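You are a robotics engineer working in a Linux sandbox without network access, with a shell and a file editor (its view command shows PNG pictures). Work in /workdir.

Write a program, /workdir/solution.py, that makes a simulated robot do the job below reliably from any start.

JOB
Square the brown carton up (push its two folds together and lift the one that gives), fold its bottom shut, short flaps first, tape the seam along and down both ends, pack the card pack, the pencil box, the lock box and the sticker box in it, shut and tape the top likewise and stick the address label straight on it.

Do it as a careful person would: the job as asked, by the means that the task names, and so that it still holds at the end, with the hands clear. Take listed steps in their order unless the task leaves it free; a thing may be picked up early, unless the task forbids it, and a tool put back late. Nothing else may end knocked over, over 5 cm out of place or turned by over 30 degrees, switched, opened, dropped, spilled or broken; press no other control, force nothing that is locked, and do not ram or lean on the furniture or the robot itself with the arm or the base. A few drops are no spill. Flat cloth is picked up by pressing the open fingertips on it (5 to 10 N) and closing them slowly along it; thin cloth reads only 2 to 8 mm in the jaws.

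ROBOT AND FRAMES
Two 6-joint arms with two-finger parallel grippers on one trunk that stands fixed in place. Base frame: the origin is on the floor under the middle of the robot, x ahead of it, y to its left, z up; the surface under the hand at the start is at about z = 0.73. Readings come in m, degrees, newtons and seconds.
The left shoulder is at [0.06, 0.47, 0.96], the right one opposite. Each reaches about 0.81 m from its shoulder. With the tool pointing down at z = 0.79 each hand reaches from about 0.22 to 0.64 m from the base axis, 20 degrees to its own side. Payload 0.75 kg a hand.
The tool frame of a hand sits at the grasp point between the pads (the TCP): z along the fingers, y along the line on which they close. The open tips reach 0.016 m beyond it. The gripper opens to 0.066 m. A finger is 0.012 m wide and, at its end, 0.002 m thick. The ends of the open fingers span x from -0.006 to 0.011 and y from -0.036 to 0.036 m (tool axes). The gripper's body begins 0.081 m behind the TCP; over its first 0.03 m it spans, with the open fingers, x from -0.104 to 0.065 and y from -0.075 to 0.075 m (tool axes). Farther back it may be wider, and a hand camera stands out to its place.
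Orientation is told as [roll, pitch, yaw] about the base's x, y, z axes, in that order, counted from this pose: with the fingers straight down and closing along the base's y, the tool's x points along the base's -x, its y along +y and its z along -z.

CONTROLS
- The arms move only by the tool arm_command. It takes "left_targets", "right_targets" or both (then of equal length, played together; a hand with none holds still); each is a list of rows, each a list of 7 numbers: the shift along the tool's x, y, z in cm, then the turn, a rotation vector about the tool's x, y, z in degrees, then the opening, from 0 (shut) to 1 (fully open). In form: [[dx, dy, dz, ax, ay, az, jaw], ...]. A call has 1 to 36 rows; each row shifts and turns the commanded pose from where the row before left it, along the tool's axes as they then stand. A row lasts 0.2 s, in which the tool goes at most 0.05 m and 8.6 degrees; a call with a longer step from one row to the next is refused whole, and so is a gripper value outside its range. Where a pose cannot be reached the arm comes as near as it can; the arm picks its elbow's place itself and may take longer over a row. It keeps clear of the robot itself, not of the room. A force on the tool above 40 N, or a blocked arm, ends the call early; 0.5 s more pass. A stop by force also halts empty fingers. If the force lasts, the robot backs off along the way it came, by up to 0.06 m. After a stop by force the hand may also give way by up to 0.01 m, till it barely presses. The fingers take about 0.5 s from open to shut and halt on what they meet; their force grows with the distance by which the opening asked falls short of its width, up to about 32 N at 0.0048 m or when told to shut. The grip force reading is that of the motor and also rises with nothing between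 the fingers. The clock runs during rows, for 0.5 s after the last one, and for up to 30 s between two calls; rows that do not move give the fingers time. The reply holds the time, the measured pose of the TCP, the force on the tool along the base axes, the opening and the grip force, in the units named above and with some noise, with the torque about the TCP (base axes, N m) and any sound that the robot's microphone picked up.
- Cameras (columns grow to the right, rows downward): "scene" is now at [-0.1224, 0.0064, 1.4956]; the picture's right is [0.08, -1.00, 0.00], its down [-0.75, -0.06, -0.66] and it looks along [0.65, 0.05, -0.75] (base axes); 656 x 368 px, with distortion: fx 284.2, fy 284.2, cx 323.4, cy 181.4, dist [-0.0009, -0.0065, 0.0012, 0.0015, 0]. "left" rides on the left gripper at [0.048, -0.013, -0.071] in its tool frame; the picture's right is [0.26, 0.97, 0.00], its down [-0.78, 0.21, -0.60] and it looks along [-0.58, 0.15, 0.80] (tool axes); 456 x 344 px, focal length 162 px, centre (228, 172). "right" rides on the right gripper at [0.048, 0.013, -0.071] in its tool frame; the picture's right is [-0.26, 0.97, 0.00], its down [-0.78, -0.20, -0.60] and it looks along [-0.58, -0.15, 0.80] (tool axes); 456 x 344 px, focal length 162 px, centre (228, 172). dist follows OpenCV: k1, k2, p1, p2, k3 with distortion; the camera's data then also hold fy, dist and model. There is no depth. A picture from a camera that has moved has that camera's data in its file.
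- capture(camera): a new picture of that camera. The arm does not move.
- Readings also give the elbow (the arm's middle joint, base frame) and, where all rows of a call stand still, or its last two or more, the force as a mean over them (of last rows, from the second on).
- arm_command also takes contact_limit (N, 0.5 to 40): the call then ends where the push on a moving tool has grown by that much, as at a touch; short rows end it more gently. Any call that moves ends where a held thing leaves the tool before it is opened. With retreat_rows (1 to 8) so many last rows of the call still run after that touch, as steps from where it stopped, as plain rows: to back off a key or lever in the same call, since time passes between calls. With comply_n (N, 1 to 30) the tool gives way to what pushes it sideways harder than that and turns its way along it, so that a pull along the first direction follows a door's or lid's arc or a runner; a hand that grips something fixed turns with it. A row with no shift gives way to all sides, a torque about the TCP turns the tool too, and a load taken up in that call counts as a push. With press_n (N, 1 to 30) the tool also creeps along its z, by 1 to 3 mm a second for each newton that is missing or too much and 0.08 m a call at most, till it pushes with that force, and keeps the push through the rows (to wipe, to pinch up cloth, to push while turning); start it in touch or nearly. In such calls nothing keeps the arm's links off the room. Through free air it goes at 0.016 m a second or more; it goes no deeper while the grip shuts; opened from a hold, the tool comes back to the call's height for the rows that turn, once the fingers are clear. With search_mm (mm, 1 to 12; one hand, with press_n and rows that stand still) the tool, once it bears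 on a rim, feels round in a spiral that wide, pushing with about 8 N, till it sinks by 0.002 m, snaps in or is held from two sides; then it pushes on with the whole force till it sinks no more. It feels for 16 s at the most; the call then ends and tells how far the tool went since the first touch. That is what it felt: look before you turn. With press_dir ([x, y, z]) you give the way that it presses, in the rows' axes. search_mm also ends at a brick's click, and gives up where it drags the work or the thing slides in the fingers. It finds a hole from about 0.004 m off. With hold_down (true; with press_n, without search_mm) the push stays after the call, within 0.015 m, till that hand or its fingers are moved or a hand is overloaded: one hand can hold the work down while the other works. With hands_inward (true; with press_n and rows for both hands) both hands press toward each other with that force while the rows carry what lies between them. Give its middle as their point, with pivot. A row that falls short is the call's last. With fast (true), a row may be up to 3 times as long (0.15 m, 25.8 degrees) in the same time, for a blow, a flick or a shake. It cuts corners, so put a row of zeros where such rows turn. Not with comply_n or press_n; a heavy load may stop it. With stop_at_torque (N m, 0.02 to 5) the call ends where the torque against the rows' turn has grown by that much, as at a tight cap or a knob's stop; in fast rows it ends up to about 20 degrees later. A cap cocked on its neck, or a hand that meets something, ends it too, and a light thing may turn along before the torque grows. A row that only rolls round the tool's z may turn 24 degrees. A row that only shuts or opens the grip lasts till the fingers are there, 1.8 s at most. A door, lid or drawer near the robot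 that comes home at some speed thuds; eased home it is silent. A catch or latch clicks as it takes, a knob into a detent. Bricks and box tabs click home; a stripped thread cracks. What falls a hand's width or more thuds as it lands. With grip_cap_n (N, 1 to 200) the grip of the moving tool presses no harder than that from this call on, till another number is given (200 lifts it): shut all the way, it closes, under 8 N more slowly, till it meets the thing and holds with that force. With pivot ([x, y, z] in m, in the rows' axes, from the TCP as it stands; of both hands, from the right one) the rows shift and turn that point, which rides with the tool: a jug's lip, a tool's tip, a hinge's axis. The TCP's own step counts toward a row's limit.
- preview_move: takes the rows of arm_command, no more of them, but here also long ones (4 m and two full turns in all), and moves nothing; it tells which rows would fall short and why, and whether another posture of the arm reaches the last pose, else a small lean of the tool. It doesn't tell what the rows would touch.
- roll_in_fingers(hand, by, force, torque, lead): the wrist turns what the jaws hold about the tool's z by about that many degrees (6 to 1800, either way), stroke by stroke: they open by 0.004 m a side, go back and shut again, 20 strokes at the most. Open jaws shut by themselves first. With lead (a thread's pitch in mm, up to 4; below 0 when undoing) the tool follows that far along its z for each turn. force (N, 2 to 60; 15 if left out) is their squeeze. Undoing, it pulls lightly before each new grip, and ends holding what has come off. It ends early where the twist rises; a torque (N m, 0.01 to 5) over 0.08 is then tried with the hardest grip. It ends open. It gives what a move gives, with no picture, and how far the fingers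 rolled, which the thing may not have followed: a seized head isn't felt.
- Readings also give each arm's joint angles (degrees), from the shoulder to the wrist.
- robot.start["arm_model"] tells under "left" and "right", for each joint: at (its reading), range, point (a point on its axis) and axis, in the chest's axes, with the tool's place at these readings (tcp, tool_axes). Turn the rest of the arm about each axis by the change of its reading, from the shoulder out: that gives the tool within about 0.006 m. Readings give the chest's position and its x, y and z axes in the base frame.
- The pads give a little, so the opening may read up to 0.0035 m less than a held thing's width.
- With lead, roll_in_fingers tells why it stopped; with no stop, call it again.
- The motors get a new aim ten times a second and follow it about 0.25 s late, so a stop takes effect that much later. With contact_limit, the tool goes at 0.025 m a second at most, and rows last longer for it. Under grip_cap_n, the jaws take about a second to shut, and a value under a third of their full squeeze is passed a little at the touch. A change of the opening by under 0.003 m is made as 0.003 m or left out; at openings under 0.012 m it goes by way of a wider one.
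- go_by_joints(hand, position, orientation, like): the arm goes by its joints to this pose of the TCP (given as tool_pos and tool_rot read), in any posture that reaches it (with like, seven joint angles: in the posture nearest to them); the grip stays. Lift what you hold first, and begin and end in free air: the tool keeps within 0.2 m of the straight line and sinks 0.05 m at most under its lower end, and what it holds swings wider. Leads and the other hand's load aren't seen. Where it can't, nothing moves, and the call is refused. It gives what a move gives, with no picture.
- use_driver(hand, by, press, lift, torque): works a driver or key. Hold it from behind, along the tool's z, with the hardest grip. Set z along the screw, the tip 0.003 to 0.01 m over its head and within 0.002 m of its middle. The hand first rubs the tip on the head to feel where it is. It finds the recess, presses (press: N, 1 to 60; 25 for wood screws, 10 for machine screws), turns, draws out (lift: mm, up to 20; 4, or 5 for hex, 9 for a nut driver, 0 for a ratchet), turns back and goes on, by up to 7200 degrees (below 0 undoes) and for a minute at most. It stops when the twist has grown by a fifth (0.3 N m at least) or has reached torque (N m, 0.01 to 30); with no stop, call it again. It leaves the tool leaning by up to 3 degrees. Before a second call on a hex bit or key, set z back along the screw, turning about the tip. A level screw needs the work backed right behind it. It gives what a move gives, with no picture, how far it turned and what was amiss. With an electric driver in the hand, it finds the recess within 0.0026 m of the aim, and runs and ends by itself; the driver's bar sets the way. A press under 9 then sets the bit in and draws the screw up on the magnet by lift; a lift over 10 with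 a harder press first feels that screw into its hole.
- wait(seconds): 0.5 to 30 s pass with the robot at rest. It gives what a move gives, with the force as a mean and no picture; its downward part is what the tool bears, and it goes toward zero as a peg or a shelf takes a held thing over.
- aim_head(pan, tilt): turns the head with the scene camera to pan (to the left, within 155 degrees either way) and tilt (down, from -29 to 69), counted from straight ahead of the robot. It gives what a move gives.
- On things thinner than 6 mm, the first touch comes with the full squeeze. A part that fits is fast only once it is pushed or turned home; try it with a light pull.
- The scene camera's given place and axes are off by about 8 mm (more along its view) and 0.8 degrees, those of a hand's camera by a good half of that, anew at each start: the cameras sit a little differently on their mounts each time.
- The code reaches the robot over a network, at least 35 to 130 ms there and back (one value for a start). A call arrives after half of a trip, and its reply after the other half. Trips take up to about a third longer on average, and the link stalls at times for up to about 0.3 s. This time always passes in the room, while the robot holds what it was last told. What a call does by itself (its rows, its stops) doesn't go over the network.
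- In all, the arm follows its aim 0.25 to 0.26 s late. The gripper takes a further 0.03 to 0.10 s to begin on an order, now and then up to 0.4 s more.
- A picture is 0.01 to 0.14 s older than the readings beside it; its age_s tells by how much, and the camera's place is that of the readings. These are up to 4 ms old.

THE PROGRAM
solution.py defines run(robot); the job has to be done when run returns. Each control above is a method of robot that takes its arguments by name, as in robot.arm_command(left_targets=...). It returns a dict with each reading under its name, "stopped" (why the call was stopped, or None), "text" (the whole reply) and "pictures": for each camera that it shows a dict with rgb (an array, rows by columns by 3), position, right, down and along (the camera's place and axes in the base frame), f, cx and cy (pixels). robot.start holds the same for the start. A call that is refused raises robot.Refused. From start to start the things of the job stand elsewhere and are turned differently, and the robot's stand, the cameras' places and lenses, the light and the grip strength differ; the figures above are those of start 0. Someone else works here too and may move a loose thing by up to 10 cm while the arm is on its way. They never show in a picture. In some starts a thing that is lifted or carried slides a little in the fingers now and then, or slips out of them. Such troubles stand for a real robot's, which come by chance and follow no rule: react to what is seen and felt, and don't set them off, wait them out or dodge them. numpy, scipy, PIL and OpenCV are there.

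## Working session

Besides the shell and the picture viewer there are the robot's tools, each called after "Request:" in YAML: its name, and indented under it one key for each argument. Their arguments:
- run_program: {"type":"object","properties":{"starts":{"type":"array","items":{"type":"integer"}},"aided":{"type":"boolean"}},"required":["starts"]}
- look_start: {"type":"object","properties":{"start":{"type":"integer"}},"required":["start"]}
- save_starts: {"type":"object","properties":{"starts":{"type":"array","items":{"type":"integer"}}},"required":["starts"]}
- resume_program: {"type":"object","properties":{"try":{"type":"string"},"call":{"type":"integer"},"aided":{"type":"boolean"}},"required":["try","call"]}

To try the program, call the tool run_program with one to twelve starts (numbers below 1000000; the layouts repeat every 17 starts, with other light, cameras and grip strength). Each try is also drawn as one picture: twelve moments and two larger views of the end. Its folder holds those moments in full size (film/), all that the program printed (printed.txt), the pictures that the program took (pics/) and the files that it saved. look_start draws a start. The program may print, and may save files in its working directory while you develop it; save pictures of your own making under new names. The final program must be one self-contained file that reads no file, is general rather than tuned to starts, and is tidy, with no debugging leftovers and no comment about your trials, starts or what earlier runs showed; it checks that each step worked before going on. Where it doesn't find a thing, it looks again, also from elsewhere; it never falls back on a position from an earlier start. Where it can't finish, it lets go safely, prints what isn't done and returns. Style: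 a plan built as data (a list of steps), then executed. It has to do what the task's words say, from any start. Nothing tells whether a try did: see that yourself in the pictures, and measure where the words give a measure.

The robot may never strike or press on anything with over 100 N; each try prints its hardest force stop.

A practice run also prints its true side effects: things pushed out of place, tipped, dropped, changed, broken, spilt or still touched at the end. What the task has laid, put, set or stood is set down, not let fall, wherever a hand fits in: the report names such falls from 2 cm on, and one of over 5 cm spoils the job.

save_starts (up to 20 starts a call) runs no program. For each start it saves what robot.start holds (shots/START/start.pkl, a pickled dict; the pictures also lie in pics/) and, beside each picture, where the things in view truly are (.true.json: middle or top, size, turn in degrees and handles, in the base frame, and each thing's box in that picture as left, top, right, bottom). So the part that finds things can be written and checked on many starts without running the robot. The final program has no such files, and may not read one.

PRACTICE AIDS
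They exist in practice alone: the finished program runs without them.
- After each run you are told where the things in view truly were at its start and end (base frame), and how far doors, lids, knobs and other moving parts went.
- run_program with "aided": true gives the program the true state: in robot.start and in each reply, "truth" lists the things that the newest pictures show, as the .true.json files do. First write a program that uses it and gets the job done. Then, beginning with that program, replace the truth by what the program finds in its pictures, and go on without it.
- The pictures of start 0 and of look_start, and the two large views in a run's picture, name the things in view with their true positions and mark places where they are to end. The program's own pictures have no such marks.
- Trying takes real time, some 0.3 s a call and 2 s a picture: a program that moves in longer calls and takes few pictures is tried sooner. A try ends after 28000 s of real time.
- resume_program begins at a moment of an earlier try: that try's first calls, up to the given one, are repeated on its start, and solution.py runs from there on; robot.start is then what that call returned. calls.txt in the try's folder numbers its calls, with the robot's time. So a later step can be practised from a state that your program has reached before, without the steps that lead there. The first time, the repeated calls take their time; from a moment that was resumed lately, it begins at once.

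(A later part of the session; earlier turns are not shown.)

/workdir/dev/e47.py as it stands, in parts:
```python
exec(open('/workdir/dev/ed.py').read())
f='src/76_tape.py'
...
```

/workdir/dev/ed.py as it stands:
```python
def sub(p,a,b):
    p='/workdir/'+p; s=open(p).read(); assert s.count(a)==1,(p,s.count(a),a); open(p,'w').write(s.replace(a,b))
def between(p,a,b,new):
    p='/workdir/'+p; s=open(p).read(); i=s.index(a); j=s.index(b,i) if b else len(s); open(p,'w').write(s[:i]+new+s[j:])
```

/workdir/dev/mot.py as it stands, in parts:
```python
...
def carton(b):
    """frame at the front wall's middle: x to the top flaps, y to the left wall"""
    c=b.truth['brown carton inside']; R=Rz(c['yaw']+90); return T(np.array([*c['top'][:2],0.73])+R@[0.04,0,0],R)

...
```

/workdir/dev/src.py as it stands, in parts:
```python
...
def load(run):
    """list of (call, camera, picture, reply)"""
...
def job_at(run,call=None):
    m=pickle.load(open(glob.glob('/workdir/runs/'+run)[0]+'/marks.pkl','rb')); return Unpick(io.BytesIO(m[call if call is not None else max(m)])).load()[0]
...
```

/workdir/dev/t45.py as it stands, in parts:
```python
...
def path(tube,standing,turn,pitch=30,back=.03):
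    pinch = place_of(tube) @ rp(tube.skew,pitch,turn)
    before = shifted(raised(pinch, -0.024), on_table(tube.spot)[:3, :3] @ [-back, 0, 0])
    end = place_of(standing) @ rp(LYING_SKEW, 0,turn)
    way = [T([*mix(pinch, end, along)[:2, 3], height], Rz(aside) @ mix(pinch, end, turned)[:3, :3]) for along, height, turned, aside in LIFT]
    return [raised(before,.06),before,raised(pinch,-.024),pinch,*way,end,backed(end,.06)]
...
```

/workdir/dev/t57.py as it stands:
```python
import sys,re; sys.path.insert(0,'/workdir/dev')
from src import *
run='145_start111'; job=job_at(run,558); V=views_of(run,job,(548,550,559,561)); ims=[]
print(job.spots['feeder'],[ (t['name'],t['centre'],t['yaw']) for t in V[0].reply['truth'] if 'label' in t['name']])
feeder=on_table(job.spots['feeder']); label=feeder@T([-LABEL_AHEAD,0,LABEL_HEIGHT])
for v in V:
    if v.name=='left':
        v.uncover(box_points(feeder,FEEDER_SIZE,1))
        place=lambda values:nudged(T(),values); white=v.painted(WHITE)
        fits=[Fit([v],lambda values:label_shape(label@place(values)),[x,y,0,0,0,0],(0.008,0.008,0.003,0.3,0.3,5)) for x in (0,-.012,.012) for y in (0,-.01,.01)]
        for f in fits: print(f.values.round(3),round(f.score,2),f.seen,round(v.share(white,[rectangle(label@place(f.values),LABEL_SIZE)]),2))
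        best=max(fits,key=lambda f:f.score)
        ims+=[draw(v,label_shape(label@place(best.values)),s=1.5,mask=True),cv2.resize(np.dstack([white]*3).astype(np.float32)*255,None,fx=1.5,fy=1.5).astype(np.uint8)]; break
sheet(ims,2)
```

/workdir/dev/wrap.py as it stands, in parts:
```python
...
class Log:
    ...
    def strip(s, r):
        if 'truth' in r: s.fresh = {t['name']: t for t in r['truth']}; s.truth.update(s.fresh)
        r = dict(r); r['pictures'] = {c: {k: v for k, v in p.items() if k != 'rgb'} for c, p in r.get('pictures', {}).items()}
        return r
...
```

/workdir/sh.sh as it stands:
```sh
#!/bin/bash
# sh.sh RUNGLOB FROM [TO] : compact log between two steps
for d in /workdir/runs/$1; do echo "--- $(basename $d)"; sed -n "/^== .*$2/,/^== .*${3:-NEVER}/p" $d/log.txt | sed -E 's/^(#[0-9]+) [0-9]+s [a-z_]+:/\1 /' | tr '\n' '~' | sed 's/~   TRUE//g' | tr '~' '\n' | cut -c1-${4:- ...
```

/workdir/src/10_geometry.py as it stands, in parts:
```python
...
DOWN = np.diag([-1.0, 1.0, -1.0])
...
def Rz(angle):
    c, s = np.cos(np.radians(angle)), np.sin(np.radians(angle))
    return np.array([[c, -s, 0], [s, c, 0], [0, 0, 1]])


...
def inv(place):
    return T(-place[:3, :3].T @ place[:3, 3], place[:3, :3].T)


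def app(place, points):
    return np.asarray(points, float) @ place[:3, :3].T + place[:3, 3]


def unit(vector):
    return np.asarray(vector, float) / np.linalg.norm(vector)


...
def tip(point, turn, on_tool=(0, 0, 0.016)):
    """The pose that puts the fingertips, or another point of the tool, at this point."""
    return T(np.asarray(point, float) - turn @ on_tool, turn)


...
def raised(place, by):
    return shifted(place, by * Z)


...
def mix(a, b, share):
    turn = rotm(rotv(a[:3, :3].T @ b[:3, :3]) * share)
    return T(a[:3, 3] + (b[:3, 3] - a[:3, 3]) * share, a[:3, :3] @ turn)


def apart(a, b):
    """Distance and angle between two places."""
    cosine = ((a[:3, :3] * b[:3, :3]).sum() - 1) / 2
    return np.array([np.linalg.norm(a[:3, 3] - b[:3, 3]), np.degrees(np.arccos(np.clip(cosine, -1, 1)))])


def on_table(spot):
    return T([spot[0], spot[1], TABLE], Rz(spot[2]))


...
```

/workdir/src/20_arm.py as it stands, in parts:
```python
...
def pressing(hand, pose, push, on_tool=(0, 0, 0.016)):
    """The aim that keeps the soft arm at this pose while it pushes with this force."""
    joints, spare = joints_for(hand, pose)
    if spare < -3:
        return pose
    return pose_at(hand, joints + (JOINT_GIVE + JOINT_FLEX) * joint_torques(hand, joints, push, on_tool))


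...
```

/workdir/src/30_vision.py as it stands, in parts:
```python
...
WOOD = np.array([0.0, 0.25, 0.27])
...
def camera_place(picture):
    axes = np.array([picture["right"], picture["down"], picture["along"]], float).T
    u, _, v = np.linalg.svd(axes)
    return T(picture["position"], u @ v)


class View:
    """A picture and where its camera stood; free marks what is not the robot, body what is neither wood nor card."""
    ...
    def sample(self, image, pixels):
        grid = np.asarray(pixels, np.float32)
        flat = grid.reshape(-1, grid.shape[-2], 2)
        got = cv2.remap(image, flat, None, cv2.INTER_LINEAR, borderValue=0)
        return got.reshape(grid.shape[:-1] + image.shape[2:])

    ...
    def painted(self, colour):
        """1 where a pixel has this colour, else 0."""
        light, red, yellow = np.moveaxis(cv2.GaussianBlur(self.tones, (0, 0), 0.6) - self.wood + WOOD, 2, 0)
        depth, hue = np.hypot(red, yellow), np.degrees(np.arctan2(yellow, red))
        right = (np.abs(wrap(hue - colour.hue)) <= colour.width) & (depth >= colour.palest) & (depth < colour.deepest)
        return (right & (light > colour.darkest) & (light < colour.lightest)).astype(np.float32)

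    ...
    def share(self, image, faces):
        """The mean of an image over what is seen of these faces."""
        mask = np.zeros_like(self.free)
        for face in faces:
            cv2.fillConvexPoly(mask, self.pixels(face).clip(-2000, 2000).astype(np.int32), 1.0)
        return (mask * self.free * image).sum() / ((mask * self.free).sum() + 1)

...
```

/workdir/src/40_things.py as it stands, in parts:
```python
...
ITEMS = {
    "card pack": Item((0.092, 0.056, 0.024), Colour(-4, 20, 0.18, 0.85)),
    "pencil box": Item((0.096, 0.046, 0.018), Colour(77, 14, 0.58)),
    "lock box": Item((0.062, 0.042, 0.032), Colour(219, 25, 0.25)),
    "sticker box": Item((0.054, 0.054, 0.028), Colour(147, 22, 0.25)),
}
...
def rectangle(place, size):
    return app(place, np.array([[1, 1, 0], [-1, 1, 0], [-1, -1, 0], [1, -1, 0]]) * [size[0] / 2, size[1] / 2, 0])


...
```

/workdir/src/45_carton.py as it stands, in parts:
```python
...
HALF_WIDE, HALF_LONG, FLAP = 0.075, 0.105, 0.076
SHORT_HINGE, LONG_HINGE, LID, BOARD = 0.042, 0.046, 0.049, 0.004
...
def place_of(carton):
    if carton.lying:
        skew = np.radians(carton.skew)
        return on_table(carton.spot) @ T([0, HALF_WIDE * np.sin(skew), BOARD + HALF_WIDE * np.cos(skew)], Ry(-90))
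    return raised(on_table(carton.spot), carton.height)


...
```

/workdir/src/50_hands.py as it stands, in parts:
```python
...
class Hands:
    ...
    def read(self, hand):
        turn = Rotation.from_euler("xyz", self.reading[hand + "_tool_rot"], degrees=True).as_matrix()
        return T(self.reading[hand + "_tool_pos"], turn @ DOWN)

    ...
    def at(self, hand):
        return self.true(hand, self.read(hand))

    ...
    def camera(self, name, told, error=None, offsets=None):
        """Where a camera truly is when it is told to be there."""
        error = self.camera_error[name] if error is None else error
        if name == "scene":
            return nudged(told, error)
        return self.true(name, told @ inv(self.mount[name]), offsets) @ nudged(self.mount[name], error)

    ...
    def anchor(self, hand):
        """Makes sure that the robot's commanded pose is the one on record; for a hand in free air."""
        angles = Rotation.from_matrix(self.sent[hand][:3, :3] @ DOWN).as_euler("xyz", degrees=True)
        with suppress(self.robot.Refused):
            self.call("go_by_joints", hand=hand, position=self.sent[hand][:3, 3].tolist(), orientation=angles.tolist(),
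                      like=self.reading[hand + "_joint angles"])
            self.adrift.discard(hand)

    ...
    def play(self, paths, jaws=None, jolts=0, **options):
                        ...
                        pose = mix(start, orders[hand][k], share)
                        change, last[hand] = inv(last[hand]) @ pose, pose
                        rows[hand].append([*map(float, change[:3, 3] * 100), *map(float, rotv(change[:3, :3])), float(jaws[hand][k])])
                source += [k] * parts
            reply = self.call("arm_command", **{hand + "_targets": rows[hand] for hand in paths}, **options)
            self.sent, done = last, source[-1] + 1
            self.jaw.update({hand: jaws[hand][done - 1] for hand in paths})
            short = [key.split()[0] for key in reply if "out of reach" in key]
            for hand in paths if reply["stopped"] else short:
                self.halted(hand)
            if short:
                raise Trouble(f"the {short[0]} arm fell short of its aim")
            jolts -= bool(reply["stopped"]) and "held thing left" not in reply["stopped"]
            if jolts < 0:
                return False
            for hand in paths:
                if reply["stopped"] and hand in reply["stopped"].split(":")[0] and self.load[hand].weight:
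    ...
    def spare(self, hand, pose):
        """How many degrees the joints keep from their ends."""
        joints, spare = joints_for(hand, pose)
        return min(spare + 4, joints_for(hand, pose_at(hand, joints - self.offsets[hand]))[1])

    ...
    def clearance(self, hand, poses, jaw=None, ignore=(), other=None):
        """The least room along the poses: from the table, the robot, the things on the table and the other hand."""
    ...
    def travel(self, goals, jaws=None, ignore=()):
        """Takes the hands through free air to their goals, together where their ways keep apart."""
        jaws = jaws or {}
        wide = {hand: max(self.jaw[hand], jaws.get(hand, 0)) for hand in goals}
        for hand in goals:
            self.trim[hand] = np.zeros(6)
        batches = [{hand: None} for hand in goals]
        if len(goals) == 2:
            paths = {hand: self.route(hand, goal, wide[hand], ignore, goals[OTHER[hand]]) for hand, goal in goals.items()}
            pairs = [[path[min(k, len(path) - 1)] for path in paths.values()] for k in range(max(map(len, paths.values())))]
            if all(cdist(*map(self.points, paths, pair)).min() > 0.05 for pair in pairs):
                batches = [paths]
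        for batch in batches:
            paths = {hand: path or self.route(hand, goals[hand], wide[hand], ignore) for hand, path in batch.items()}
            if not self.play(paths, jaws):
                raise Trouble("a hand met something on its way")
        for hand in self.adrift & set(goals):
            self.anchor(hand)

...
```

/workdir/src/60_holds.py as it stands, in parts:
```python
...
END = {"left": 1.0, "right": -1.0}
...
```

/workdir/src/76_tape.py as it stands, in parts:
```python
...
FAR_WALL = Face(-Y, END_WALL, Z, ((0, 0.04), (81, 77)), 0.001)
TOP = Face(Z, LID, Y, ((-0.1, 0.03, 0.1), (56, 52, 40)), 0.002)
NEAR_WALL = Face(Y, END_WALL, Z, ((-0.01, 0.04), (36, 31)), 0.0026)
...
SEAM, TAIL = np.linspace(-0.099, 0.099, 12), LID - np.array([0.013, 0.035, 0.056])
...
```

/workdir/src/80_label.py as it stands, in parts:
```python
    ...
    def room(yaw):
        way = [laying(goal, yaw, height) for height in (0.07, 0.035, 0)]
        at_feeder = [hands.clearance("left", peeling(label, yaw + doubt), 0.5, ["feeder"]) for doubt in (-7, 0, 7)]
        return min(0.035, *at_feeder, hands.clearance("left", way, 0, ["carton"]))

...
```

View /workdir/v/a.png

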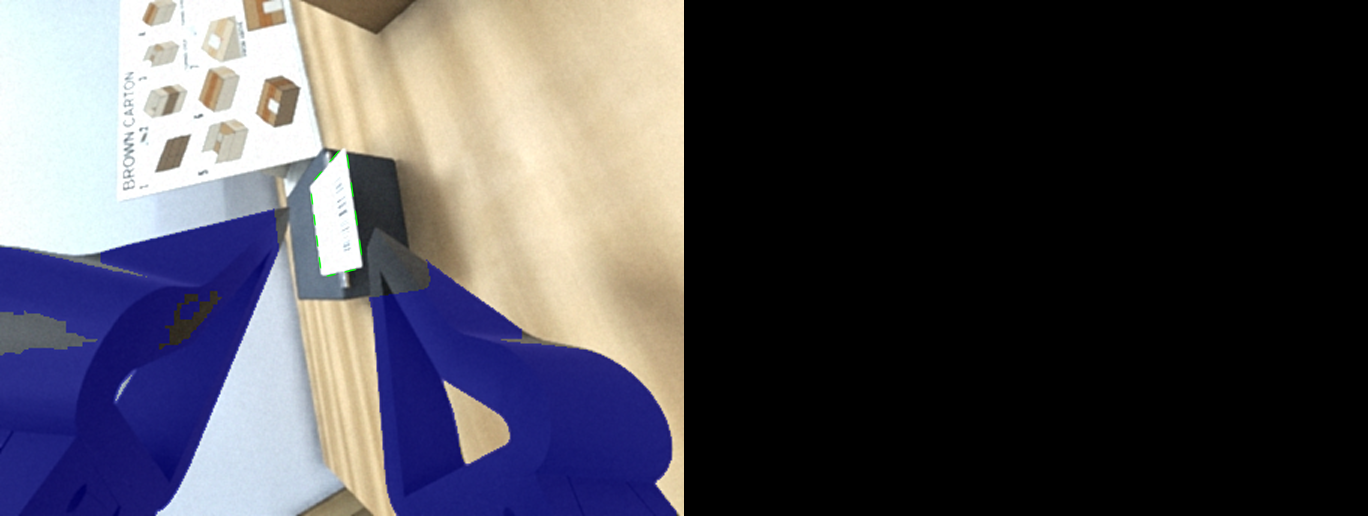

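```bash
cd /workdir && grep -n "WHITE" src/*.py | cut -c1-170; sed -n '31,65p' src/30_vision.py; ./sh.sh '145_start111' 'bring the flat' 'stand it' 200 | head -60; sed -n '1,100p' src/72_erect.py
```

```text
src/40_things.py:20:WHITE = Colour(0, 180, 0.0, 0.13, 0.25)
src/40_things.py:183:    white, dark = (sum(view.plan(view.painted(colour), level) for view in views) / len(views) for colour in (WHITE, DARK))
src/40_things.py:192:    share, white, wood = (colour_map(views, paint, TABLE + size[2] * 0.7) for paint in (colour, WHITE, BROWN))
src/40_things.py:252:    white = view.plan(view.painted(WHITE._replace(darkest=0.1)), TABLE) * (GRID[..., 1] > -0.6)
src/80_label.py:37:    white = [view.painted(WHITE) for view in views]
        self.wood = self.wood_tones()
        self.body = np.clip(np.linalg.norm((self.tones - self.wood)[..., 1:], axis=2) / 0.1 - 1.1, 0, 1)

    def pixels(self, points, place=None):
        local = app(inv(self.place if place is None else place), points)
        x, y = np.moveaxis(local[..., :2] / np.maximum(local[..., 2:], 1e-3), -1, 0)
        k1, k2, p1, p2, k3 = self.lens
        r2 = np.minimum(x * x + y * y, 4)
        gain = 1 + r2 * (k1 + r2 * (k2 + r2 * k3))
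        bent = [x * gain + 2 * p1 * x * y + p2 * (r2 + 2 * x * x), y * gain + 2 * p2 * x * y + p1 * (r2 + 2 * y * y)]
        return np.stack(bent, -1) * self.focal + self.centre

    def on_level(self, pixels, height):
        """The points at this height that the pixels show."""
        matrix = np.array([[self.focal[0], 0, self.centre[0]], [0, self.focal[1], self.centre[1]], [0, 0, 1]])
        flat = cv2.undistortPoints(np.array(pixels, np.float64).reshape(-1, 1, 2), matrix, self.lens)[:, 0]
        rays = np.c_[flat, np.ones(len(flat))] @ self.place[:3, :3].T
        return self.place[:3, 3] + rays * ((height - self.place[2, 3]) / np.minimum(rays[:, 2:], -1e-3))

    def sample(self, image, pixels):
        grid = np.asarray(pixels, np.float32)
        flat = grid.reshape(-1, grid.shape[-2], 2)
        got = cv2.remap(image, flat, None, cv2.INTER_LINEAR, borderValue=0)
        return got.reshape(grid.shape[:-1] + image.shape[2:])

    def plan(self, image, height, grid=GRID):
        """The image as seen from above, if all in it lay at this height."""
        return self.sample(image, self.pixels(grid + (height - TABLE) * Z))

    def wood_tones(self):
        """The wood in the middle of the table is the measure of all colours."""
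        shown = self.plan(self.free, TABLE, TABLE_MIDDLE) > 0.9
        tones = self.plan(self.tones, TABLE, TABLE_MIDDLE)[shown] if shown.sum() > 200 else self.tones[self.free > 0]
        return np.median(tones, axis=0) if len(tones) else np.zeros(3, np.float32)

--- 145_start111
== 59 [3] bring the flat carton into reach
#63 travel l 350,-55,790 e -5,-2,-2 F -6,12,0 g 63.6 | r 349,-297,793 e -3,-1,1 F -1,-1,2 g 65.5 | 
   SHORT left hand ou row 6 (row 6: joint 2 at its end (1 is at the shoulder); short by 0.008 m and 0.0 degrees)
Trouble in the step 'bring the flat carton into reach': the left arm fell short of its aim at trouble LW=2
#66 move l 350,-53,756 e 2,-3,-0 F 2,-4,9 g 65.9 | r 330,-324,761 e -18,-27,0 F 5,9,5 g 65.9 | 
#67 move l 347,-46,789 e -3,5,-27 F 7,-12,-3 g 65.9 | r 302,-356,820 e -28,-31,-1 F 3,3,-3 g 65.5 | 
#68 travel l 352,357,988 e 5,-4,-6 F 5,-1,0 g 65.9 | 
#70 travel r 311,-394,995 e -36,-33,1 F -0,1,-3 g 65.5 |  recovered LW=2
== 71 [3] bring the flat carton into reach
#75 travel l 353,-51,792 e -2,-1,0 F -8,11,0 g 65.9 | r 328,-335,787 e -17,-42,-5 F -1,-0,2 g 65.5 | 
   STOP stopped in row 9 (right hand): the force on the tool passed its limit at 44 N (the readings are from after the
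   STOP stopped in row 4 (right hand): the force on the tool passed its limit at 41 N (the readings are from after the
#77 move l 345,-43,763 e 0,0,0 F -6,10,1 g 65.9 | r 352,-315,760 e 0,0,0 F 1,1,0 g 64.7 | 
Trouble in the step 'bring the flat carton into reach': a move was stopped by a force at trouble LW=2
#79 move l 345,-43,764 e 1,-1,1 F -4,8,1 g 65.9 | r 352,-315,760 e 1,0,0 F 0,-0,-0 g 65.5 | 
#80 move l 344,-41,814 e -1,2,-10 F 6,-13,-2 g 65.9 | r 353,-315,819 e 1,-0,-0 F -1,-0,-3 g 65.5 | 
#81 travel l 352,360,993 e 5,-1,-0 F 5,-2,2 g 65.9 | 
#83 travel r 348,-359,996 e 1,2,2 F 0,0,-3 g 65.5 |  recovered LW=2
== 85 [3] bring the flat carton into reach
#89 travel l 343,-38,790 e -4,-1,-2 F -7,10,1 g 65.9 | r 362,-280,791 e 1,0,-1 F -3,-3,2 g 65.5 | 
#90 move l 284,-26,756 e 26,-2,17 F 9,-4,9 g 65.7 | r 362,-264,761 e 17,-4,10 F 2,-7,19 g 65.3 | 
#91 move l 272,-29,801 e 0,1,-6 F -1,0,-3 g 65.9 | r 352,-262,805 e 0,-1,-2 F -1,0,-3 g 65.5 | 
#92 travel l 350,359,993 e 3,-1,-1 F 5,-2,1 g 65.9 | r 347,-362,992 e -0,-2,-1 F 4,2,1 g 65.5 | 
== 95 [4] square the carton up
#96 travel l 354,38,789 e -4,-5,2 F -5,5,2 g 46.0 | r 356,-372,788 e -3,-1,-1 F 1,-2,2 g 46.6 | 
#98 move l 356,37,759 e -2,-7,4 F 0,-0,2 g 46.0 | r 357,-372,755 e -2,-1,-1 F -3,1,2 g 46.6 | 
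#99 settle l 359,48,753 e 2,4,-2 F 1,-2,2 g 46.0 | r 360,-372,755 e 1,-1,-1 F -1,-0,-1 g 46.6 | 
#100 settle l 357,42,756 e -0,-2,1 F -4,6,2 g 46.0 | 
#101 move l 359,39,748 e 1,-4,5 F -2,5,8 g 46.2 | r 360,-371,750 e 1,-0,-1 F -2,-1,4 g 46.6 | 
#102 move l 359,39,748 e 2,-4,5 F -2,4,8 g 46.2 | r 360,-371,750 e 1,-0,1 F -5,-3,13 g 46.8 | 
#103 move l 359,39,748 e 2,-4,5 F -2,5,9 g 46.2 | r 361,-371,750 e 2,-0,3 F -6,-4,19 g 47.3 | 
#104 move l 358,40,748 e 1,-3,-0 F 2,-1,-2 g 46.0 | r 361,-371,750 e 2,-0,1 F -3,-1,4 g 46.2 | 
#105 move l 350,8,749 e 4,4,1 F -5,11,4 g 46.2 | 
#106 move l 351,9,748 e 9,7,1 F 0,7,6 g 46.0 | r 362,-371,750 e 6,-15,-5 F 1,-12,-3 g 46.6 | 
#107 move l 351,9,748 e 12,12,1 F -2,14,10 g 46.0 | r 361,-367,779 e 8,-26,-5 F 3,-18,-2 g 46.6 | 
#108 move l 352,12,748 e 10,14,-0 F -0,10,10 g 46.0 | r 364,-341,835 e 12,-29,2 F -4,-24,10 g 46.8 | 
#109 move l 352,12,748 e 7,10,-0 F -1,7,8 g 46.0 | r 364,-341,835 e 9,-15,3 F 1,-10,6 g 46.2 | 
#110 move l 400,-3,749 e -2,4,-8 F -3,5,1 g 46.4 | r 456,-253,900 e 12,-11,8 F -2,-5,10 g 46.4 | 
#111 move l 399,-10,781 e -3,0,-8 F 5,-5,-7 g 46.2 | r 441,-209,899 e 5,-5,0 F -4,-6,-0 g 46.6 | 
#112 move l 401,-18,821 e -2,6,-11 F -1,5,-4 g 46.4 | r 442,-178,895 e 16,-19,-1 F -2,-11,2 g 47.0 | 
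#113 move l 406,-4,770 e 2,0,1 F -5,6,2 g 46.2 | r 440,-191,894 e 6,-6,-1 F 5,3,3 g 46.6 | 
#114 move l 406,1,749 e -0,0,-4 F -1,0,-4 g 46.0 | r 451,-238,899 e 2,1,2 F 4,2,4 g 46.4 | 
#115 move l 405,17,752 e -1,-1,-5 F 5,-4,-4 g 46.0 | r 463,-303,883 e 1,-2,3 F 2,2,1 g 46.6 | 
#116 move l 406,19,802 e 1,1,-4 F 4,-4,-4 g 46.0 | r 461,-334,915 e -0,-3,-5 F -0,1,-3 g 46.6 | 
#117 travel l 348,360,997 e 1,-1,3 F -0,-0,-3 g 46.0 | r 349,-362,994 e 2,-1,0 F 5,2,1 g 46.6 |   LW=65 at 418,-164,802 yaw 9
   OWN at 414,-131,9 skew -27 flaps 3,1,-1,2
== 121 [5] stand it bottom up
# ---------------------------------------------------------------- opening the carton and standing it up

FOLD_GAP = 0.012
LIFT = ((0.05, 0.97, 0.13, -10), (0.12, 1.01, 0.45, -14), (0.3, 1.045, 0.8, -7), (0.75, 1.02, 1.0, 0), (1, 0.985, 1.03, 0))


def choose_spots(job):
    """Where the flat carton is squeezed, where it opens, where it is shut and taped, and where it is packed."""
    flat = job.spots["flat"]
    job.choose("opening", np.arange(0.39, 0.47, 0.02), np.arange(-0.24, -0.07, 0.02), (-10, 0, 10), lambda spot: 0.01 * spot[1])
    job.choose("working", np.arange(0.37, 0.44, 0.01), np.arange(-0.13, -0.04, 0.015), (45, 50, 55, 60))
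    job.choose("packing", np.arange(0.34, 0.43, 0.01), np.arange(-0.04, 0.05, 0.01), (-31, -24, -17))
    job.choose("popping", flat[0] + np.arange(-7, 5) * 0.015, flat[1] + np.arange(-5, 9) * 0.015, (flat[2], -20, 0),
               lambda spot: 0.03 * np.linalg.norm((spot - flat)[:2]) + 0.008 * (spot[2] != flat[2]))


def slide_flat(job):
    """Draws the flat carton under the fingertips to where both hands can get at its folds."""
    hands = job.hands
    if job.carton:
        if find([hands.view(name) for name in ("scene", *SIDE)], "flat", job.carton.spot) is None:
            return
        job.carton = None
        del hands.room["carton"]
    least = lambda spot: min(value for name, value in job.room_at(SKETCHES["popping"], spot).items() if name not in ITEMS)
    for _ in range(5):
        flat, goal = job.look_for("flat", *SIDE), job.chosen["popping"]
        if least(flat) > min(0.008, least(goal) - 0.004):
            job.chosen["popping"] = flat
            return
        turning = abs(goal[2] - flat[2]) > 6
        way = [mix(on_table(flat), on_table(goal if turning else [*goal[:2], flat[2]]), share) for share in np.linspace(0, 1, 7)]
        push = lambda grip, k: 3 * unit((way[-1] @ grip - way[0] @ grip)[:3, 3]) * (k > 0) - 8 * Z
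        aims = lambda hand, grip: [pressing(hand, place @ grip, push(grip, k)) for k, place in enumerate(way)]
        grips = {}
        for hand in SIDE if turning else ["right"]:
            ys = {"left": (0.06, 0.02), "right": (-0.17, -0.2) if turning else (-0.09, -0.13, -0.17)}[hand]
            options = [tip([x, y, 0.011], Rz(turn) @ DOWN) for y in ys for x in (0, -0.08, 0.08) for turn in END[hand] * np.arange(0, -181, -45)]
            room = lambda grip: hands.clearance(hand, [raised(way[0] @ grip, 0.035), *(raised(aim, 0.03) for aim in aims(hand, grip))], 1, ["flat"])
            grips[hand] = max(options, key=lambda grip: min(0.03, room(grip)))
        hands.travel({hand: raised(way[0] @ grip, 0.035) for hand, grip in grips.items()}, {hand: 1 for hand in grips})
        hands.move({hand: aims(hand, grip) for hand, grip in grips.items()}, step=0.01, turn=3, jolts=1)
        hands.move({hand: raised(way[-1] @ grip, 0.05) for hand, grip in grips.items()}, step=0.02)
        job.note("flat", spot_of(way[-1]))
        hands.rest()
    raise Trouble("the flat carton would not slide into reach")


def squeezing(flat, angle, roll, leans, force):
    """The aims for a squeeze. The left arm is wound up by 14 N at most; beyond that the right one pushes it back.

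    Until the carton gives, the left fingertips stay down on the table, whatever the force.
    """
    (left, left_push), (right, right_push) = opening(flat, angle, roll, leans, force).values()
    aim = pressing("left", left, left_push * min(1, 14 / max(force, 1)), TIP_CORNER)
    give = (aim - pressing("left", left, left_push, TIP_CORNER))[:3, 3] @ flat[:3, 1] * flat[:3, 1]
    lift = max(0, app(aim - left, TIP_CORNER)[2]) * (angle <= 35)
    return {"left": raised(aim, -lift), "right": pressing("right", shifted(right, give), right_push, TIP_CORNER)}


def square_up(job):
    """Pushes the folds together, lifts the right one, and bends the creases on past square so that they stay open."""
    hands, end = job.hands, on_table(job.chosen["opening"])
    spot, gape = (job.carton.spot, job.carton.skew + 90) if job.carton else (job.spots["flat"], 0)
    if gape > 50:
        return
    flat, levels = on_table(spot) @ T(-FOLD_GAP * Y), {hand: 0.0 for hand in SIDE}
    posture = lambda angle, force: np.array([angle, 0, *FOLD_LEANS.values(), force])
    folds = opening(on_table(spot), gape, 0, FOLD_LEANS.values(), 0)
    beside = lambda z: {hand: shifted(pose, flat[:3, :3] @ [0, END[hand] * FOLD_GAP, z]) for hand, (pose, _) in folds.items()}
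    span = lambda: np.linalg.norm(np.subtract(*(app(hands.at(hand), TIP_CORNER) for hand in SIDE)))

    def squeeze(start, stage, count):
        stages = [start + (stage - start) * share for share in shares(count)]
        places = [mix(flat, end, np.interp(angle, (35, 70), (0, 1)) if start[0] < 70 else 1) for angle, *_ in stages]
        aims = [squeezing(place, angle, roll, leans, force) for place, (angle, roll, *leans, force) in zip(places, stages)]
        hands.move({hand: [raised(aim[hand], levels[hand]) for aim in aims] for hand in SIDE}, step=0.008, turn=4, jolts=1)
        return stage

    def feel_table():
        for z in np.arange(0.003, -0.008, -0.002):
            hands.move({"left": beside(-0.005)["left"], "right": beside(z)["right"]}, step=0.004, jolts=1)
            levels.update({hand: hands.tips(hand)[2] - app(pose, 0.016 * Z)[2] - 0.0005 for hand, pose in beside(0).items()})
            if levels["right"] > z + 0.0015:
                break
        if max(levels.values()) > 0.007:
            raise Trouble("a finger has come down on the carton")

    def close_in():
        """Just over the table, the left hand pushes the carton up against the right one."""
        hands.move({hand: raised(pose, levels[hand] + 0.001 * (hand == "left")) for hand, pose in beside(0).items()})
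        aim = shifted(squeezing(flat, gape, 0, FOLD_LEANS.values(), 8)["left"], -0.004 * flat[:3, 1])
        hands.move({"left": raised(aim, app(hands.aim["left"] - aim, TIP_CORNER)[2])}, step=0.008, turn=4, jolts=1)
        return posture(gape, 8)

    def pop(stage):
        stage = squeeze(stage, posture(5, 12), 3)
        shut = span()
        for push in (posture(16, 17), np.r_[OPENING[0, :4], 18], np.r_[OPENING[0, :4], 22]):
            stage = squeeze(stage, push, 4)
```

```bash
cd /workdir && cat > /tmp/e.py <<'E'
exec(open('/workdir/dev/ed.py').read())
sub('src/30_vision.py','''        """1 where a pixel has this colour, else 0."""
        light, red, yellow = np.moveaxis(cv2.GaussianBlur(self.tones, (0, 0), 0.6) - self.wood + WOOD, 2, 0)
''','''        """1 where a pixel has this colour, else 0. What is too bright for the camera counts as white."""
        tones = cv2.GaussianBlur(self.tones, (0, 0), 0.6) - self.wood + WOOD
        tones[self.rgb.min(2) > 232] = 0.5, 0, 0
        light, red, yellow = np.moveaxis(tones, 2, 0)
''')
sub('src/50_hands.py','''            for hand in paths if reply["stopped"] else short:''','''            for hand in paths if reply["stopped"] or short else ():''')
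sub('src/50_hands.py','''        for hand in self.adrift & set(goals):
            self.anchor(hand)''','''        for hand in goals:
            if hand in self.adrift or apart(self.at(hand), self.aim[hand])[0] > 0.02:
                self.anchor(hand)''')
sub('src/72_erect.py','''            grips[hand] = max(options, key=lambda grip: min(0.03, room(grip)))''','''            reach = lambda grip: 0.008 + 0.004 * min(hands.spare(hand, aim) for aim in aims(hand, grip))
            grips[hand] = max(options, key=lambda grip: min(0.03, room(grip), reach(grip)))''')
E
python3 /tmp/e.py; grep -n "^WOOD" src/*.py; python3 dev/t57.py | tail -3; cat > dev/t58.py <<'E'
import sys,re; sys.path.insert(0,'/workdir/dev')
from src import *
run='145_start111'; job=job_at(run,59); hands=job.hands
flat,goal=job.spots['flat'],job.chosen['popping']; print(flat,goal)
turning = abs(goal[2] - flat[2]) > 6
way = [mix(on_table(flat), on_table(goal if turning else [*goal[:2], flat[2]]), share) for share in np.linspace(0, 1, 7)]
push = lambda grip, k: 3 * unit((way[-1] @ grip - way[0] @ grip)[:3, 3]) * (k > 0) - 8 * Z
aims = lambda hand, grip: [pressing(hand, place @ grip, push(grip, k)) for k, place in enumerate(way)]
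hand='left'
for y in (.06,.02,.08):
  for x in (0,-.08,.08):
    o=[]
    for turn in END[hand] * np.arange(0, -181, -45):
        grip=tip([x, y, 0.011], Rz(turn) @ DOWN)
        o.append((round(1000*hands.clearance(hand, [raised(way[0] @ grip, 0.035), *(raised(aim, 0.03) for aim in aims(hand, grip))], 1, ["flat"])),round(min(hands.spare(hand, aim) for aim in aims(hand, grip)),1)))
    print(x,y,[(a,float(b)) for a,b in o])
E
python3 dev/t58.py
```

```text
src/30_vision.py:6:WOOD = np.array([0.0, 0.25, 0.27])
[-0.008  0.007  0.002 -0.021 -0.121 -1.72 ] 0.79 12 0.86
[-0.006 -0.011  0.001 -0.023 -0.08   1.161] 0.63 12 0.7
[-0.008  0.007  0.002 -0.021 -0.119 -1.845] 0.79 12 0.84
[  0.412  -0.135 -20.714] [ 0.352 -0.09   0.   ]
0 0.06 [(-201, -33.1), (-201, -33.1), (-201, -33.1), (-201, -33.1), (-201, -33.1)]
-0.08 0.06 [(5, -2.2), (5, -2.2), (5, -2.2), (5, -2.2), (5, -2.2)]
0.08 0.06 [(-442, -73.2), (-442, -73.2), (-442, -73.2), (-442, -73.2), (-442, -73.2)]
0 0.02 [(-287, -47.3), (-287, -47.3), (-287, -47.3), (-287, -47.3), (-287, -47.3)]
-0.08 0.02 [(-66, -10.6), (-66, -10.6), (-66, -10.6), (-66, -10.6), (-66, -10.6)]
0.08 0.02 [(-520, -86.2), (-520, -86.2), (-520, -86.2), (-520, -86.2), (-520, -86.2)]
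0 0.08 [(-160, -26.3), (-160, -26.3), (-160, -26.3), (-160, -26.3), (-160, -26.3)]
-0.08 0.08 [(22, 3.9), (21, 3.9), (13, 3.9), (11, 3.9), (12, 3.9)]
0.08 0.08 [(-405, -67.0), (-405, -67.0), (-405, -67.0), (-405, -67.0), (-405, -67.0)]
```

```bash
cd /workdir && cat > /tmp/e.py <<'E'
exec(open('/workdir/dev/ed.py').read())
sub('src/72_erect.py','''"left": (0.06, 0.02), "right"''','''"left": (0.06, 0.02, 0.085), "right"''')
sub('src/72_erect.py','''for turn in END[hand] * np.arange(0, -181, -45)]
''','''for turn in END[hand] * np.arange(0, -181, -45)
                       if y < 0.07 or abs(turn) == 90]
''')
E
python3 /tmp/e.py; sed -n '100,165p' src/72_erect.py; ./sh.sh '145_start117' 'square the' 'stand it' 200 | head -48;  ./sh.sh '144_start105' 'square the' 'stand it' 200 | head -24
```

```text
        shut = span()
        for push in (posture(16, 17), np.r_[OPENING[0, :4], 18], np.r_[OPENING[0, :4], 22]):
            stage = squeeze(stage, push, 4)
            if span() < 0.325:
                raise Trouble("the fingers have slipped off the folds")
            if span() < shut - 0.007 and stage[0] > 30:
                return stage
        squeeze(stage, posture(3, 3), 6)
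        raise Trouble("the carton would not give")

    hands.travel(beside(0.04), {hand: 0.7 for hand in SIDE})
    if not gape and spot_fit([hands.view("scene")], "flat", spot, (0.003, 0.003, 1)).score < 0.45:
        raise Trouble("the carton is not where it was")
    job.note("flat", None)
    job.note_carton(Carton(spot, gape - 88, OPEN, ON_FLAPS, True))
    job.maybe = [job.carton._replace(skew=skew) for skew in (-75, -60, -45, -25)]
    hands.move(beside(0.008), step=0.012)
    hands.settle(*SIDE)
    if not gape:
        feel_table()
    stage = close_in() if gape else pop(close_in())
    for next_stage in OPENING[int(gape > 35):]:
        stage = squeeze(stage, next_stage, 1 + int(abs(next_stage[0] - stage[0]) / 6))
    resting = opening(end, 62, 0, (50, 0), 0)
    hands.move({"left": [shifted(resting["left"][0], end[:3, :3] @ [0, 0.015, 0.004])], "right": resting["right"][0]}, step=0.01)
    hands.move({"left": raised(hands.aim["left"], 0.05), "right": shifted(resting["right"][0], [0, -0.03, 0.04])}, step=0.02)
    job.note_carton(spot=job.chosen["opening"], skew=LYING_SKEW)
    hands.rest()
    if not job.see_carton(*SIDE, skew=8) or job.carton.skew < -40:
        raise Trouble("the carton has not stayed open")


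def hoisting(tube, standing, aslant):
    """The right hand's way: in under the lying carton's upper flap, up with it, down on the other flaps, and away."""
    pinch, end = place_of(tube) @ roof_pinch(tube.skew, 30, aslant), place_of(standing) @ roof_pinch(LYING_SKEW, 0, aslant)
    before = shifted(raised(pinch, -0.024), on_table(tube.spot)[:3, :3] @ [-0.03, 0, 0])
    lift = [T([*mix(pinch, end, along)[:2, 3], height], Rz(aside) @ mix(pinch, end, turned)[:3, :3]) for along, height, turned, aside in LIFT]
    return [raised(before, 0.06), before, pinch, *lift, end, backed(end, 0.06)]


def stand_up(job):
    """Lifts the open carton by its upper bottom flap, which swings it upright, and stands it on its top flaps."""
    hands, tube = job.hands, job.carton
    if not tube.lying:
        return
    standing = Carton(spot_of(on_table(job.chosen["working"]) @ STANDING), LYING_SKEW, OPEN, ON_FLAPS)
    job.maybe = [tube, standing]
    spare = lambda way: min(6, *(hands.spare("right", mix(a, b, share)) for a, b in zip(way, way[1:]) for share in np.linspace(0, 1, 6)))
    above, before, pinch, *lift, end, away = max((hoisting(tube, standing, aslant) for aslant in (25, 15, 5, -5)), key=spare)
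    hands.travel({"right": above}, {"right": 1})
    job.confirm_carton()
    hands.move({"right": [before, raised(pinch, -0.024)]}, step=0.012)
    hands.play({"right": [raised(pinch, z) for z in (-0.02, -0.016, -0.01, -0.005, 0, 0)]}, {"right": 0}, grip_cap_n=200)
    if not 0.001 < hands.gap("right") < 0.008:
        raise Trouble("the carton's flap is not between the fingers")
    hands.move({"right": lift}, step=0.015, turn=5)
    hands.move({"right": pressing("right", end, -3 * Z)}, step=0.005)
    hands.grip({"right": 0.6})
    hands.move({"right": away}, step=0.02)
    job.note_carton(standing)
    hands.rest("right")
    if not job.see_carton(*SIDE, shift=0.015, skew=10):
        raise Trouble("the carton does not stand upright")
    job.maybe = []


--- 145_start117
== 83 [4] square the carton up
#84 travel l 376,-37,788 e -1,0,0 F -6,9,1 g 45.8 | r 320,-448,788 e -2,1,-0 F 2,0,3 g 46.1 | 
#86 move l 376,-39,757 e -1,-2,1 F -2,3,2 g 45.8 | r 320,-449,755 e -2,0,-1 F -2,1,3 g 46.1 | 
#87 settle l 375,-38,752 e -1,-0,-4 F 2,-2,0 g 45.8 | r 322,-449,755 e -1,0,-1 F -0,0,-2 g 46.1 | 
#88 settle l 376,-39,758 e -0,-1,2 F -1,4,-1 g 45.8 | 
#89 move l 379,-41,749 e 3,-4,7 F -2,2,2 g 45.8 | r 322,-449,750 e -0,0,-2 F -3,1,3 g 46.1 | 
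#90 move l 379,-41,749 e 3,-4,7 F -1,3,2 g 45.8 | r 323,-449,748 e 0,0,-1 F -2,1,3 g 46.1 | 
#91 move l 379,-41,749 e 2,-4,6 F -2,2,2 g 45.8 | r 323,-449,748 e 0,-0,0 F -4,-0,10 g 46.3 | 
#92 move l 379,-41,749 e 2,-4,6 F -1,3,2 g 45.8 | r 323,-449,748 e 0,-0,2 F -7,-1,19 g 46.6 | 
#93 move l 377,-39,747 e 1,-1,-2 F 7,-10,-4 g 45.8 | r 323,-449,748 e 0,-0,0 F -4,0,6 g 46.6 | 
#94 move l 353,-79,753 e 0,-1,4 F -6,11,3 g 45.8 | 
#95 move l 352,-79,753 e 8,3,5 F 2,-1,1 g 45.8 | r 318,-436,749 e -2,1,-2 F 0,-1,-4 g 46.1 | 
#96 move l 341,-88,756 e 1,-2,8 F -6,11,2 g 45.8 | r 318,-420,779 e -2,1,-1 F 3,-1,-4 g 46.1 | 
Trouble in the step 'square the carton up': the fingers have slipped off the folds at trouble LW=2
#98 move l 340,-88,758 e -1,0,2 F -2,4,-1 g 45.8 | r 317,-419,779 e -1,1,0 F 1,-0,1 g 46.1 | 
#99 move l 342,-75,812 e -0,2,-4 F 6,-11,-3 g 45.8 | r 316,-436,835 e -0,1,-1 F -1,1,-4 g 46.1 | 
#100 travel l 348,360,994 e 1,-0,0 F 4,-2,1 g 45.8 | 
#101 travel r 347,-361,995 e 0,-1,2 F 1,-1,-3 g 46.1 |  recovered LW=2
   OWN at 358,-172,-7 skew -88 flaps -9,8,6,0 0.122 True
== 105 [3] bring the flat carton into reach
#112 travel l 346,362,993 e -1,1,-0 F 2,0,0 g 45.8 | r 349,-360,999 e 2,0,6 F 1,0,-1 g 46.1 | 
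== 115 [4] square the carton up
#116 travel l 369,-41,787 e -2,-0,-0 F -6,9,2 g 45.8 | r 322,-452,788 e -2,1,-0 F 1,0,2 g 46.1 | 
#118 move l 369,-42,756 e -2,-2,0 F -4,5,2 g 45.8 | r 321,-453,757 e -3,-0,0 F -3,1,3 g 46.1 | 
#119 settle l 370,-42,755 e -1,-1,-1 F -6,10,2 g 45.8 | r 326,-454,756 e 2,-1,-0 F -3,2,3 g 46.1 | 
#120 settle r 322,-451,756 e -2,2,-0 F 2,-3,-5 g 46.1 | 
#121 move l 371,-42,745 e -0,-1,3 F -7,11,8 g 45.4 | r 318,-449,750 e -6,4,-1 F -2,1,2 g 46.1 | 
#122 move l 371,-42,745 e -0,-1,3 F -8,10,5 g 45.4 | r 320,-450,749 e -4,3,-1 F -3,0,2 g 46.1 | 
#123 move l 371,-42,745 e 0,-1,2 F -7,9,6 g 45.6 | r 320,-450,748 e -4,3,0 F -7,-2,10 g 45.4 | 
#124 move l 372,-42,745 e 0,-1,2 F -6,8,5 g 45.6 | r 320,-450,747 e -4,3,2 F -10,-4,24 g 44.9 | 
#125 move l 372,-42,745 e 0,-1,-0 F 1,-3,4 g 45.1 | r 320,-450,747 e -4,3,0 F -4,-1,5 g 45.4 | 
#126 move l 355,-76,745 e 6,5,0 F -6,14,4 g 45.8 | 
#127 move l 357,-75,745 e 16,10,1 F 5,2,4 g 45.8 | r 322,-449,750 e 2,-9,-1 F 1,-11,-5 g 46.1 | 
#128 move l 357,-74,745 e 21,15,1 F -2,15,9 g 45.8 | r 323,-445,778 e 2,-20,-2 F -2,-18,-2 g 45.8 | 
#129 move l 358,-72,746 e 18,16,-0 F 4,5,8 g 45.4 | r 332,-421,831 e 6,-25,2 F -7,-24,10 g 46.6 | 
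#130 move l 358,-72,746 e 14,13,-0 F 2,6,7 g 45.4 | r 331,-420,832 e 6,-10,4 F -1,-9,4 g 46.1 | 
#131 move l 364,17,749 e -0,3,-6 F 2,-2,-1 g 45.8 | r 409,-226,897 e 4,-1,7 F -4,-5,7 g 46.1 | 
#132 move l 365,16,777 e 1,5,-9 F 4,-2,-5 g 45.8 | r 398,-189,897 e 1,-3,0 F -5,-6,-0 g 46.1 | 
#133 move l 370,6,818 e 5,9,-12 F 2,3,-4 g 45.8 | r 394,-151,895 e 7,-9,1 F -4,-10,2 g 46.1 | 
#134 move l 367,18,766 e 2,2,-1 F -3,4,4 g 45.8 | r 392,-165,891 e -3,3,-2 F 4,4,0 g 46.1 | 
#135 move l 365,22,746 e -2,1,-5 F -0,1,-4 g 45.8 | r 405,-213,902 e -4,6,7 F 2,2,8 g 46.1 | 
#136 move l 363,39,750 e -2,1,-6 F 3,-4,-5 g 45.8 | r 423,-280,887 e 1,1,7 F 3,-0,6 g 46.1 | 
#137 move l 364,39,800 e -1,1,-6 F 2,-3,-5 g 45.8 | r 420,-309,918 e -2,1,-2 F 3,2,-2 g 46.1 | 
#138 travel l 347,360,994 e 0,-0,0 F 4,-1,1 g 45.8 | r 348,-361,995 e 1,-0,2 F 5,1,0 g 46.1 |   LW=63 at 386,-174,800 yaw 14
   OWN at 377,-138,15 skew -26 flaps 2,-1,0,-1
== 142 [5] stand it bottom up
--- 144_start105
== 77 [4] square the carton up
#78 travel l 397,-19,788 e -3,-3,0 F -7,8,2 g 46.6 | r 279,-413,787 e -2,0,-2 F 2,1,2 g 46.1 | 
#80 move l 397,-19,755 e -3,-4,-1 F -6,7,3 g 46.6 | r 280,-413,756 e -1,-0,-0 F -3,0,4 g 46.1 | 
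#81 settle l 400,-16,755 e -0,-0,-1 F -0,1,-1 g 46.6 | 
#82 move l 401,-16,747 e 1,-0,5 F -10,13,12 g 45.5 | r 281,-414,750 e 0,-1,-1 F -3,-0,3 g 46.1 | 
#83 move l 402,-16,747 e 1,-0,5 F -9,10,11 g 45.5 | r 282,-414,749 e 1,-1,-1 F -1,0,3 g 46.1 | 
#84 move l 402,-16,747 e 1,-0,5 F -7,10,10 g 45.9 | r 282,-413,748 e 1,-1,1 F -5,-3,15 g 45.7 | 
#85 move l 402,-16,747 e 1,-0,5 F -7,9,11 g 45.9 | r 282,-414,748 e 1,-1,3 F -8,-6,26 g 45.7 | 
#86 move l 401,-16,747 e 1,-0,-0 F 4,-6,3 g 46.1 | r 283,-414,748 e 2,-1,1 F -0,-1,1 g 46.4 | 
#87 move l 382,-50,748 e 14,8,0 F -5,16,5 g 46.6 | 
#88 move l 385,-48,748 e 27,15,1 F 9,-1,5 g 46.6 | r 284,-413,751 e 2,-8,-2 F -3,-9,-4 g 46.1 | 
#89 move l 387,-45,748 e 35,23,2 F -1,17,8 g 46.6 | r 288,-406,779 e 1,-18,-4 F -6,-21,-2 g 46.1 | 
#90 move l 369,-62,748 e 12,5,0 F 6,-4,2 g 46.4 | r 296,-360,832 e 0,0,-1 F -1,0,-4 g 46.1 | 
Trouble in the step 'square the carton up': the fingers have slipped off the folds at trouble LW=2
#92 move l 370,-62,749 e 2,-1,0 F -8,9,2 g 46.6 | r 297,-359,833 e 0,1,1 F -3,0,-2 g 46.1 | 
#93 move l 375,-47,796 e 0,2,-11 F 7,-10,-3 g 46.6 | r 293,-372,891 e 0,0,-0 F 0,0,-4 g 46.1 | 
#94 travel l 348,361,994 e 2,0,0 F 5,-2,1 g 46.6 | 
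#95 travel r 347,-361,996 e 1,-0,2 F -2,-1,-3 g 46.1 |  recovered LW=2
   OWN at 358,-181,-12 skew -89 flaps -3,-5,4,0 0.122 True
== 99 [3] bring the flat carton into reach
#106 travel l 346,362,993 e -1,2,-1 F 2,-0,1 g 46.6 | r 349,-360,999 e 2,1,5 F 0,-1,-0 g 46.1 | 
#110 travel r 335,-271,790 e -3,-3,-2 F 0,0,2 g 66.1 | 
#111 move r 350,-235,760 e 10,-7,8 F -6,-13,22 g 64.6 | 
```

```bash
cd /workdir && cat > dev/t59.py <<'E'
import sys,re; sys.path.insert(0,'/workdir/dev')
from src import *
def margins(views, place, face, stations):
    middles = face.level * face.normal + np.outer(stations, face.along)
    points = app(place, middles[:, None] + np.outer((-0.046, -0.012, 0.012, 0.046), X)); best=np.full(len(stations),-9.)
    for view in views:
        if unit(app(inv(place), view.place[:3, 3]) - middles.mean(0)) @ face.normal > 0.25:
            pixels = view.pixels(points); free = view.sample(view.free, pixels) > 0.9
            shown = free[:, 1:3].all(1) & free[:, ::3].any(1)
            tones, beside = view.sample(view.tones, pixels), free[:, ::3, None] + 1e-6
            lighter, redder, _ = (tones[:, 1:3].mean(1) - (tones[:, ::3] * beside).sum(1) / beside.sum(1)).T
            best=np.maximum(best,np.where(shown,redder+lighter.clip(0),-9))
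    return '%.2f/%d'%(best[best>-9].min(initial=9),(best<=-9).sum())
for d in sorted(sum((glob.glob('/workdir/runs/'+g) for g in sys.argv[1:]),[])):
    run=os.path.basename(d); txt=open(d+'/log.txt').read()
    M=[(int(c),n) for c,n in re.findall(r'== (?:CALL )?(\d+) \[\d+\] (.*)',txt)]; L=load(run); out=[]; ins=[]
    def views(job,a,b):
        o=[]
        for i,c,p,r in L:
            if a<=i<b: v=View(p,job.hands.camera(c,camera_place(p))); v.name=c; o.append(v)
        return o
    for (c,n),(c2,n2) in zip(M,M[1:]):
        if n.startswith('check'):
            job=job_at(run,c2); V=views(job,c,c2); k=[i for i,v in enumerate(V) if v.name=='right'][0]; V=V[k-2:k+1]
            tail = LID - np.array([0.012, 0.03, 0.048])
            out.append(' '.join(margins(V,place_of(job.carton),*s) for s in ((FAR_WALL, tail), (TOP, 0.96 * SEAM), (NEAR_WALL, tail))))
        if n.startswith('pack') and n2!=n:
            job=job_at(run,c2); v=[v for v in views(job,c2-4,c2) if v.name=='left'][-1]
            inside = rectangle(raised(on_table(job.carton.spot), 0.04), (2 * HALF_WIDE, 2 * HALF_LONG))
            ins.append('%.3f'%v.share(v.painted(ITEMS[n[9:].strip()].colour), [inside]))
    print(run,' | '.join(out),'  in',*ins,flush=True)
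E
timeout 570 python3 dev/t59.py '144_*' '145_*' 2>&1 | tail -30
```

```text
144_start100 0.27/0 0.25/0 0.23/0 | 0.31/0 0.25/0 0.23/0   in 0.108 0.070 0.049 0.062
144_start101    in
144_start102 0.24/0 0.18/0 0.26/0 | 0.27/0 0.23/0 0.23/0   in 0.050 0.057 0.048 0.066
144_start103 0.31/0 0.17/0 0.27/0 | 0.31/0 0.25/0 0.23/0   in 0.134 0.077 0.056 0.086
144_start104 0.25/0 0.18/0 0.28/0 | 0.27/0 0.16/0 0.24/0   in 0.104 0.079 0.048 0.063
144_start105 0.28/0 0.16/0 0.26/0 | 0.28/0 0.16/0 0.23/0   in 0.110 0.076 0.049 0.067
144_start106 0.28/0 0.19/0 0.25/0 | 0.28/0 0.19/0 0.25/0   in 0.126 0.084 0.054 0.069
144_start107 0.29/0 0.17/0 0.23/0 | 0.30/0 0.27/0 0.23/0   in 0.118 0.079 0.056 0.064
144_start108 0.26/0 0.25/0 0.01/0 | 0.29/0 0.26/0 0.29/0 | 0.29/0 0.26/0 0.23/0   in 0.115 0.081 0.055 0.067
144_start97 0.24/0 0.16/0 0.27/0 | 0.26/0 0.19/0 0.28/0   in 0.111 0.078 0.050 0.070
144_start98 0.26/0 0.16/0 0.28/0 | 0.25/0 0.16/0 0.23/0   in 0.114 0.078 0.050 0.068
144_start99 0.26/0 0.19/0 0.26/0 | 0.27/0 0.23/0 0.25/0   in 0.109 0.079 0.051 0.067
145_start101 0.29/0 0.18/0 0.18/0 | 0.25/0 0.17/0 0.19/0   in 0.111 0.087 0.051 0.064
145_start109 0.29/0 0.25/0 0.27/0 | 0.29/0 0.24/0 0.23/0   in 0.123 0.080 0.053 0.068
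145_start110 0.27/0 0.22/0 0.27/0 | 0.30/0 0.25/0 0.24/0   in 0.121 0.081 0.052 0.066
145_start111 0.26/0 0.22/0 0.25/0 | 0.24/0 0.20/0 0.26/0   in 0.121 0.070 0.046 0.063
145_start112 0.28/0 0.20/0 0.26/0 | 0.28/0 0.21/0 0.25/0   in 0.119 0.079 0.047 0.066
145_start113 0.29/0 0.26/0 0.19/0 | 0.29/0 0.22/0 0.20/0   in 0.113 0.071 0.049 0.065
145_start114 0.27/0 0.18/0 0.22/0 | 0.29/0 0.28/0 0.21/0   in 0.116 0.073 0.047 0.064
145_start115 0.29/0 0.16/0 0.26/0 | 0.28/0 0.17/0 0.27/0   in 0.115 0.085 0.054 0.064
145_start116 0.28/0 0.18/0 0.27/0 | 0.30/0 0.23/0 0.24/0   in 0.117 0.086 0.056 0.068
145_start117 0.28/0 0.24/0 0.20/0 | 0.31/0 0.26/0 0.24/0   in 0.115 0.080 0.051 0.065
145_start119 0.26/0 0.17/0 0.25/0 | 0.27/0 0.24/0 0.25/0   in 0.120 0.073 0.053 0.068
145_start120 0.30/0 0.17/0 0.21/0 | 0.30/0 0.25/0 0.26/0   in 0.123 0.086 0.052 0.064
```

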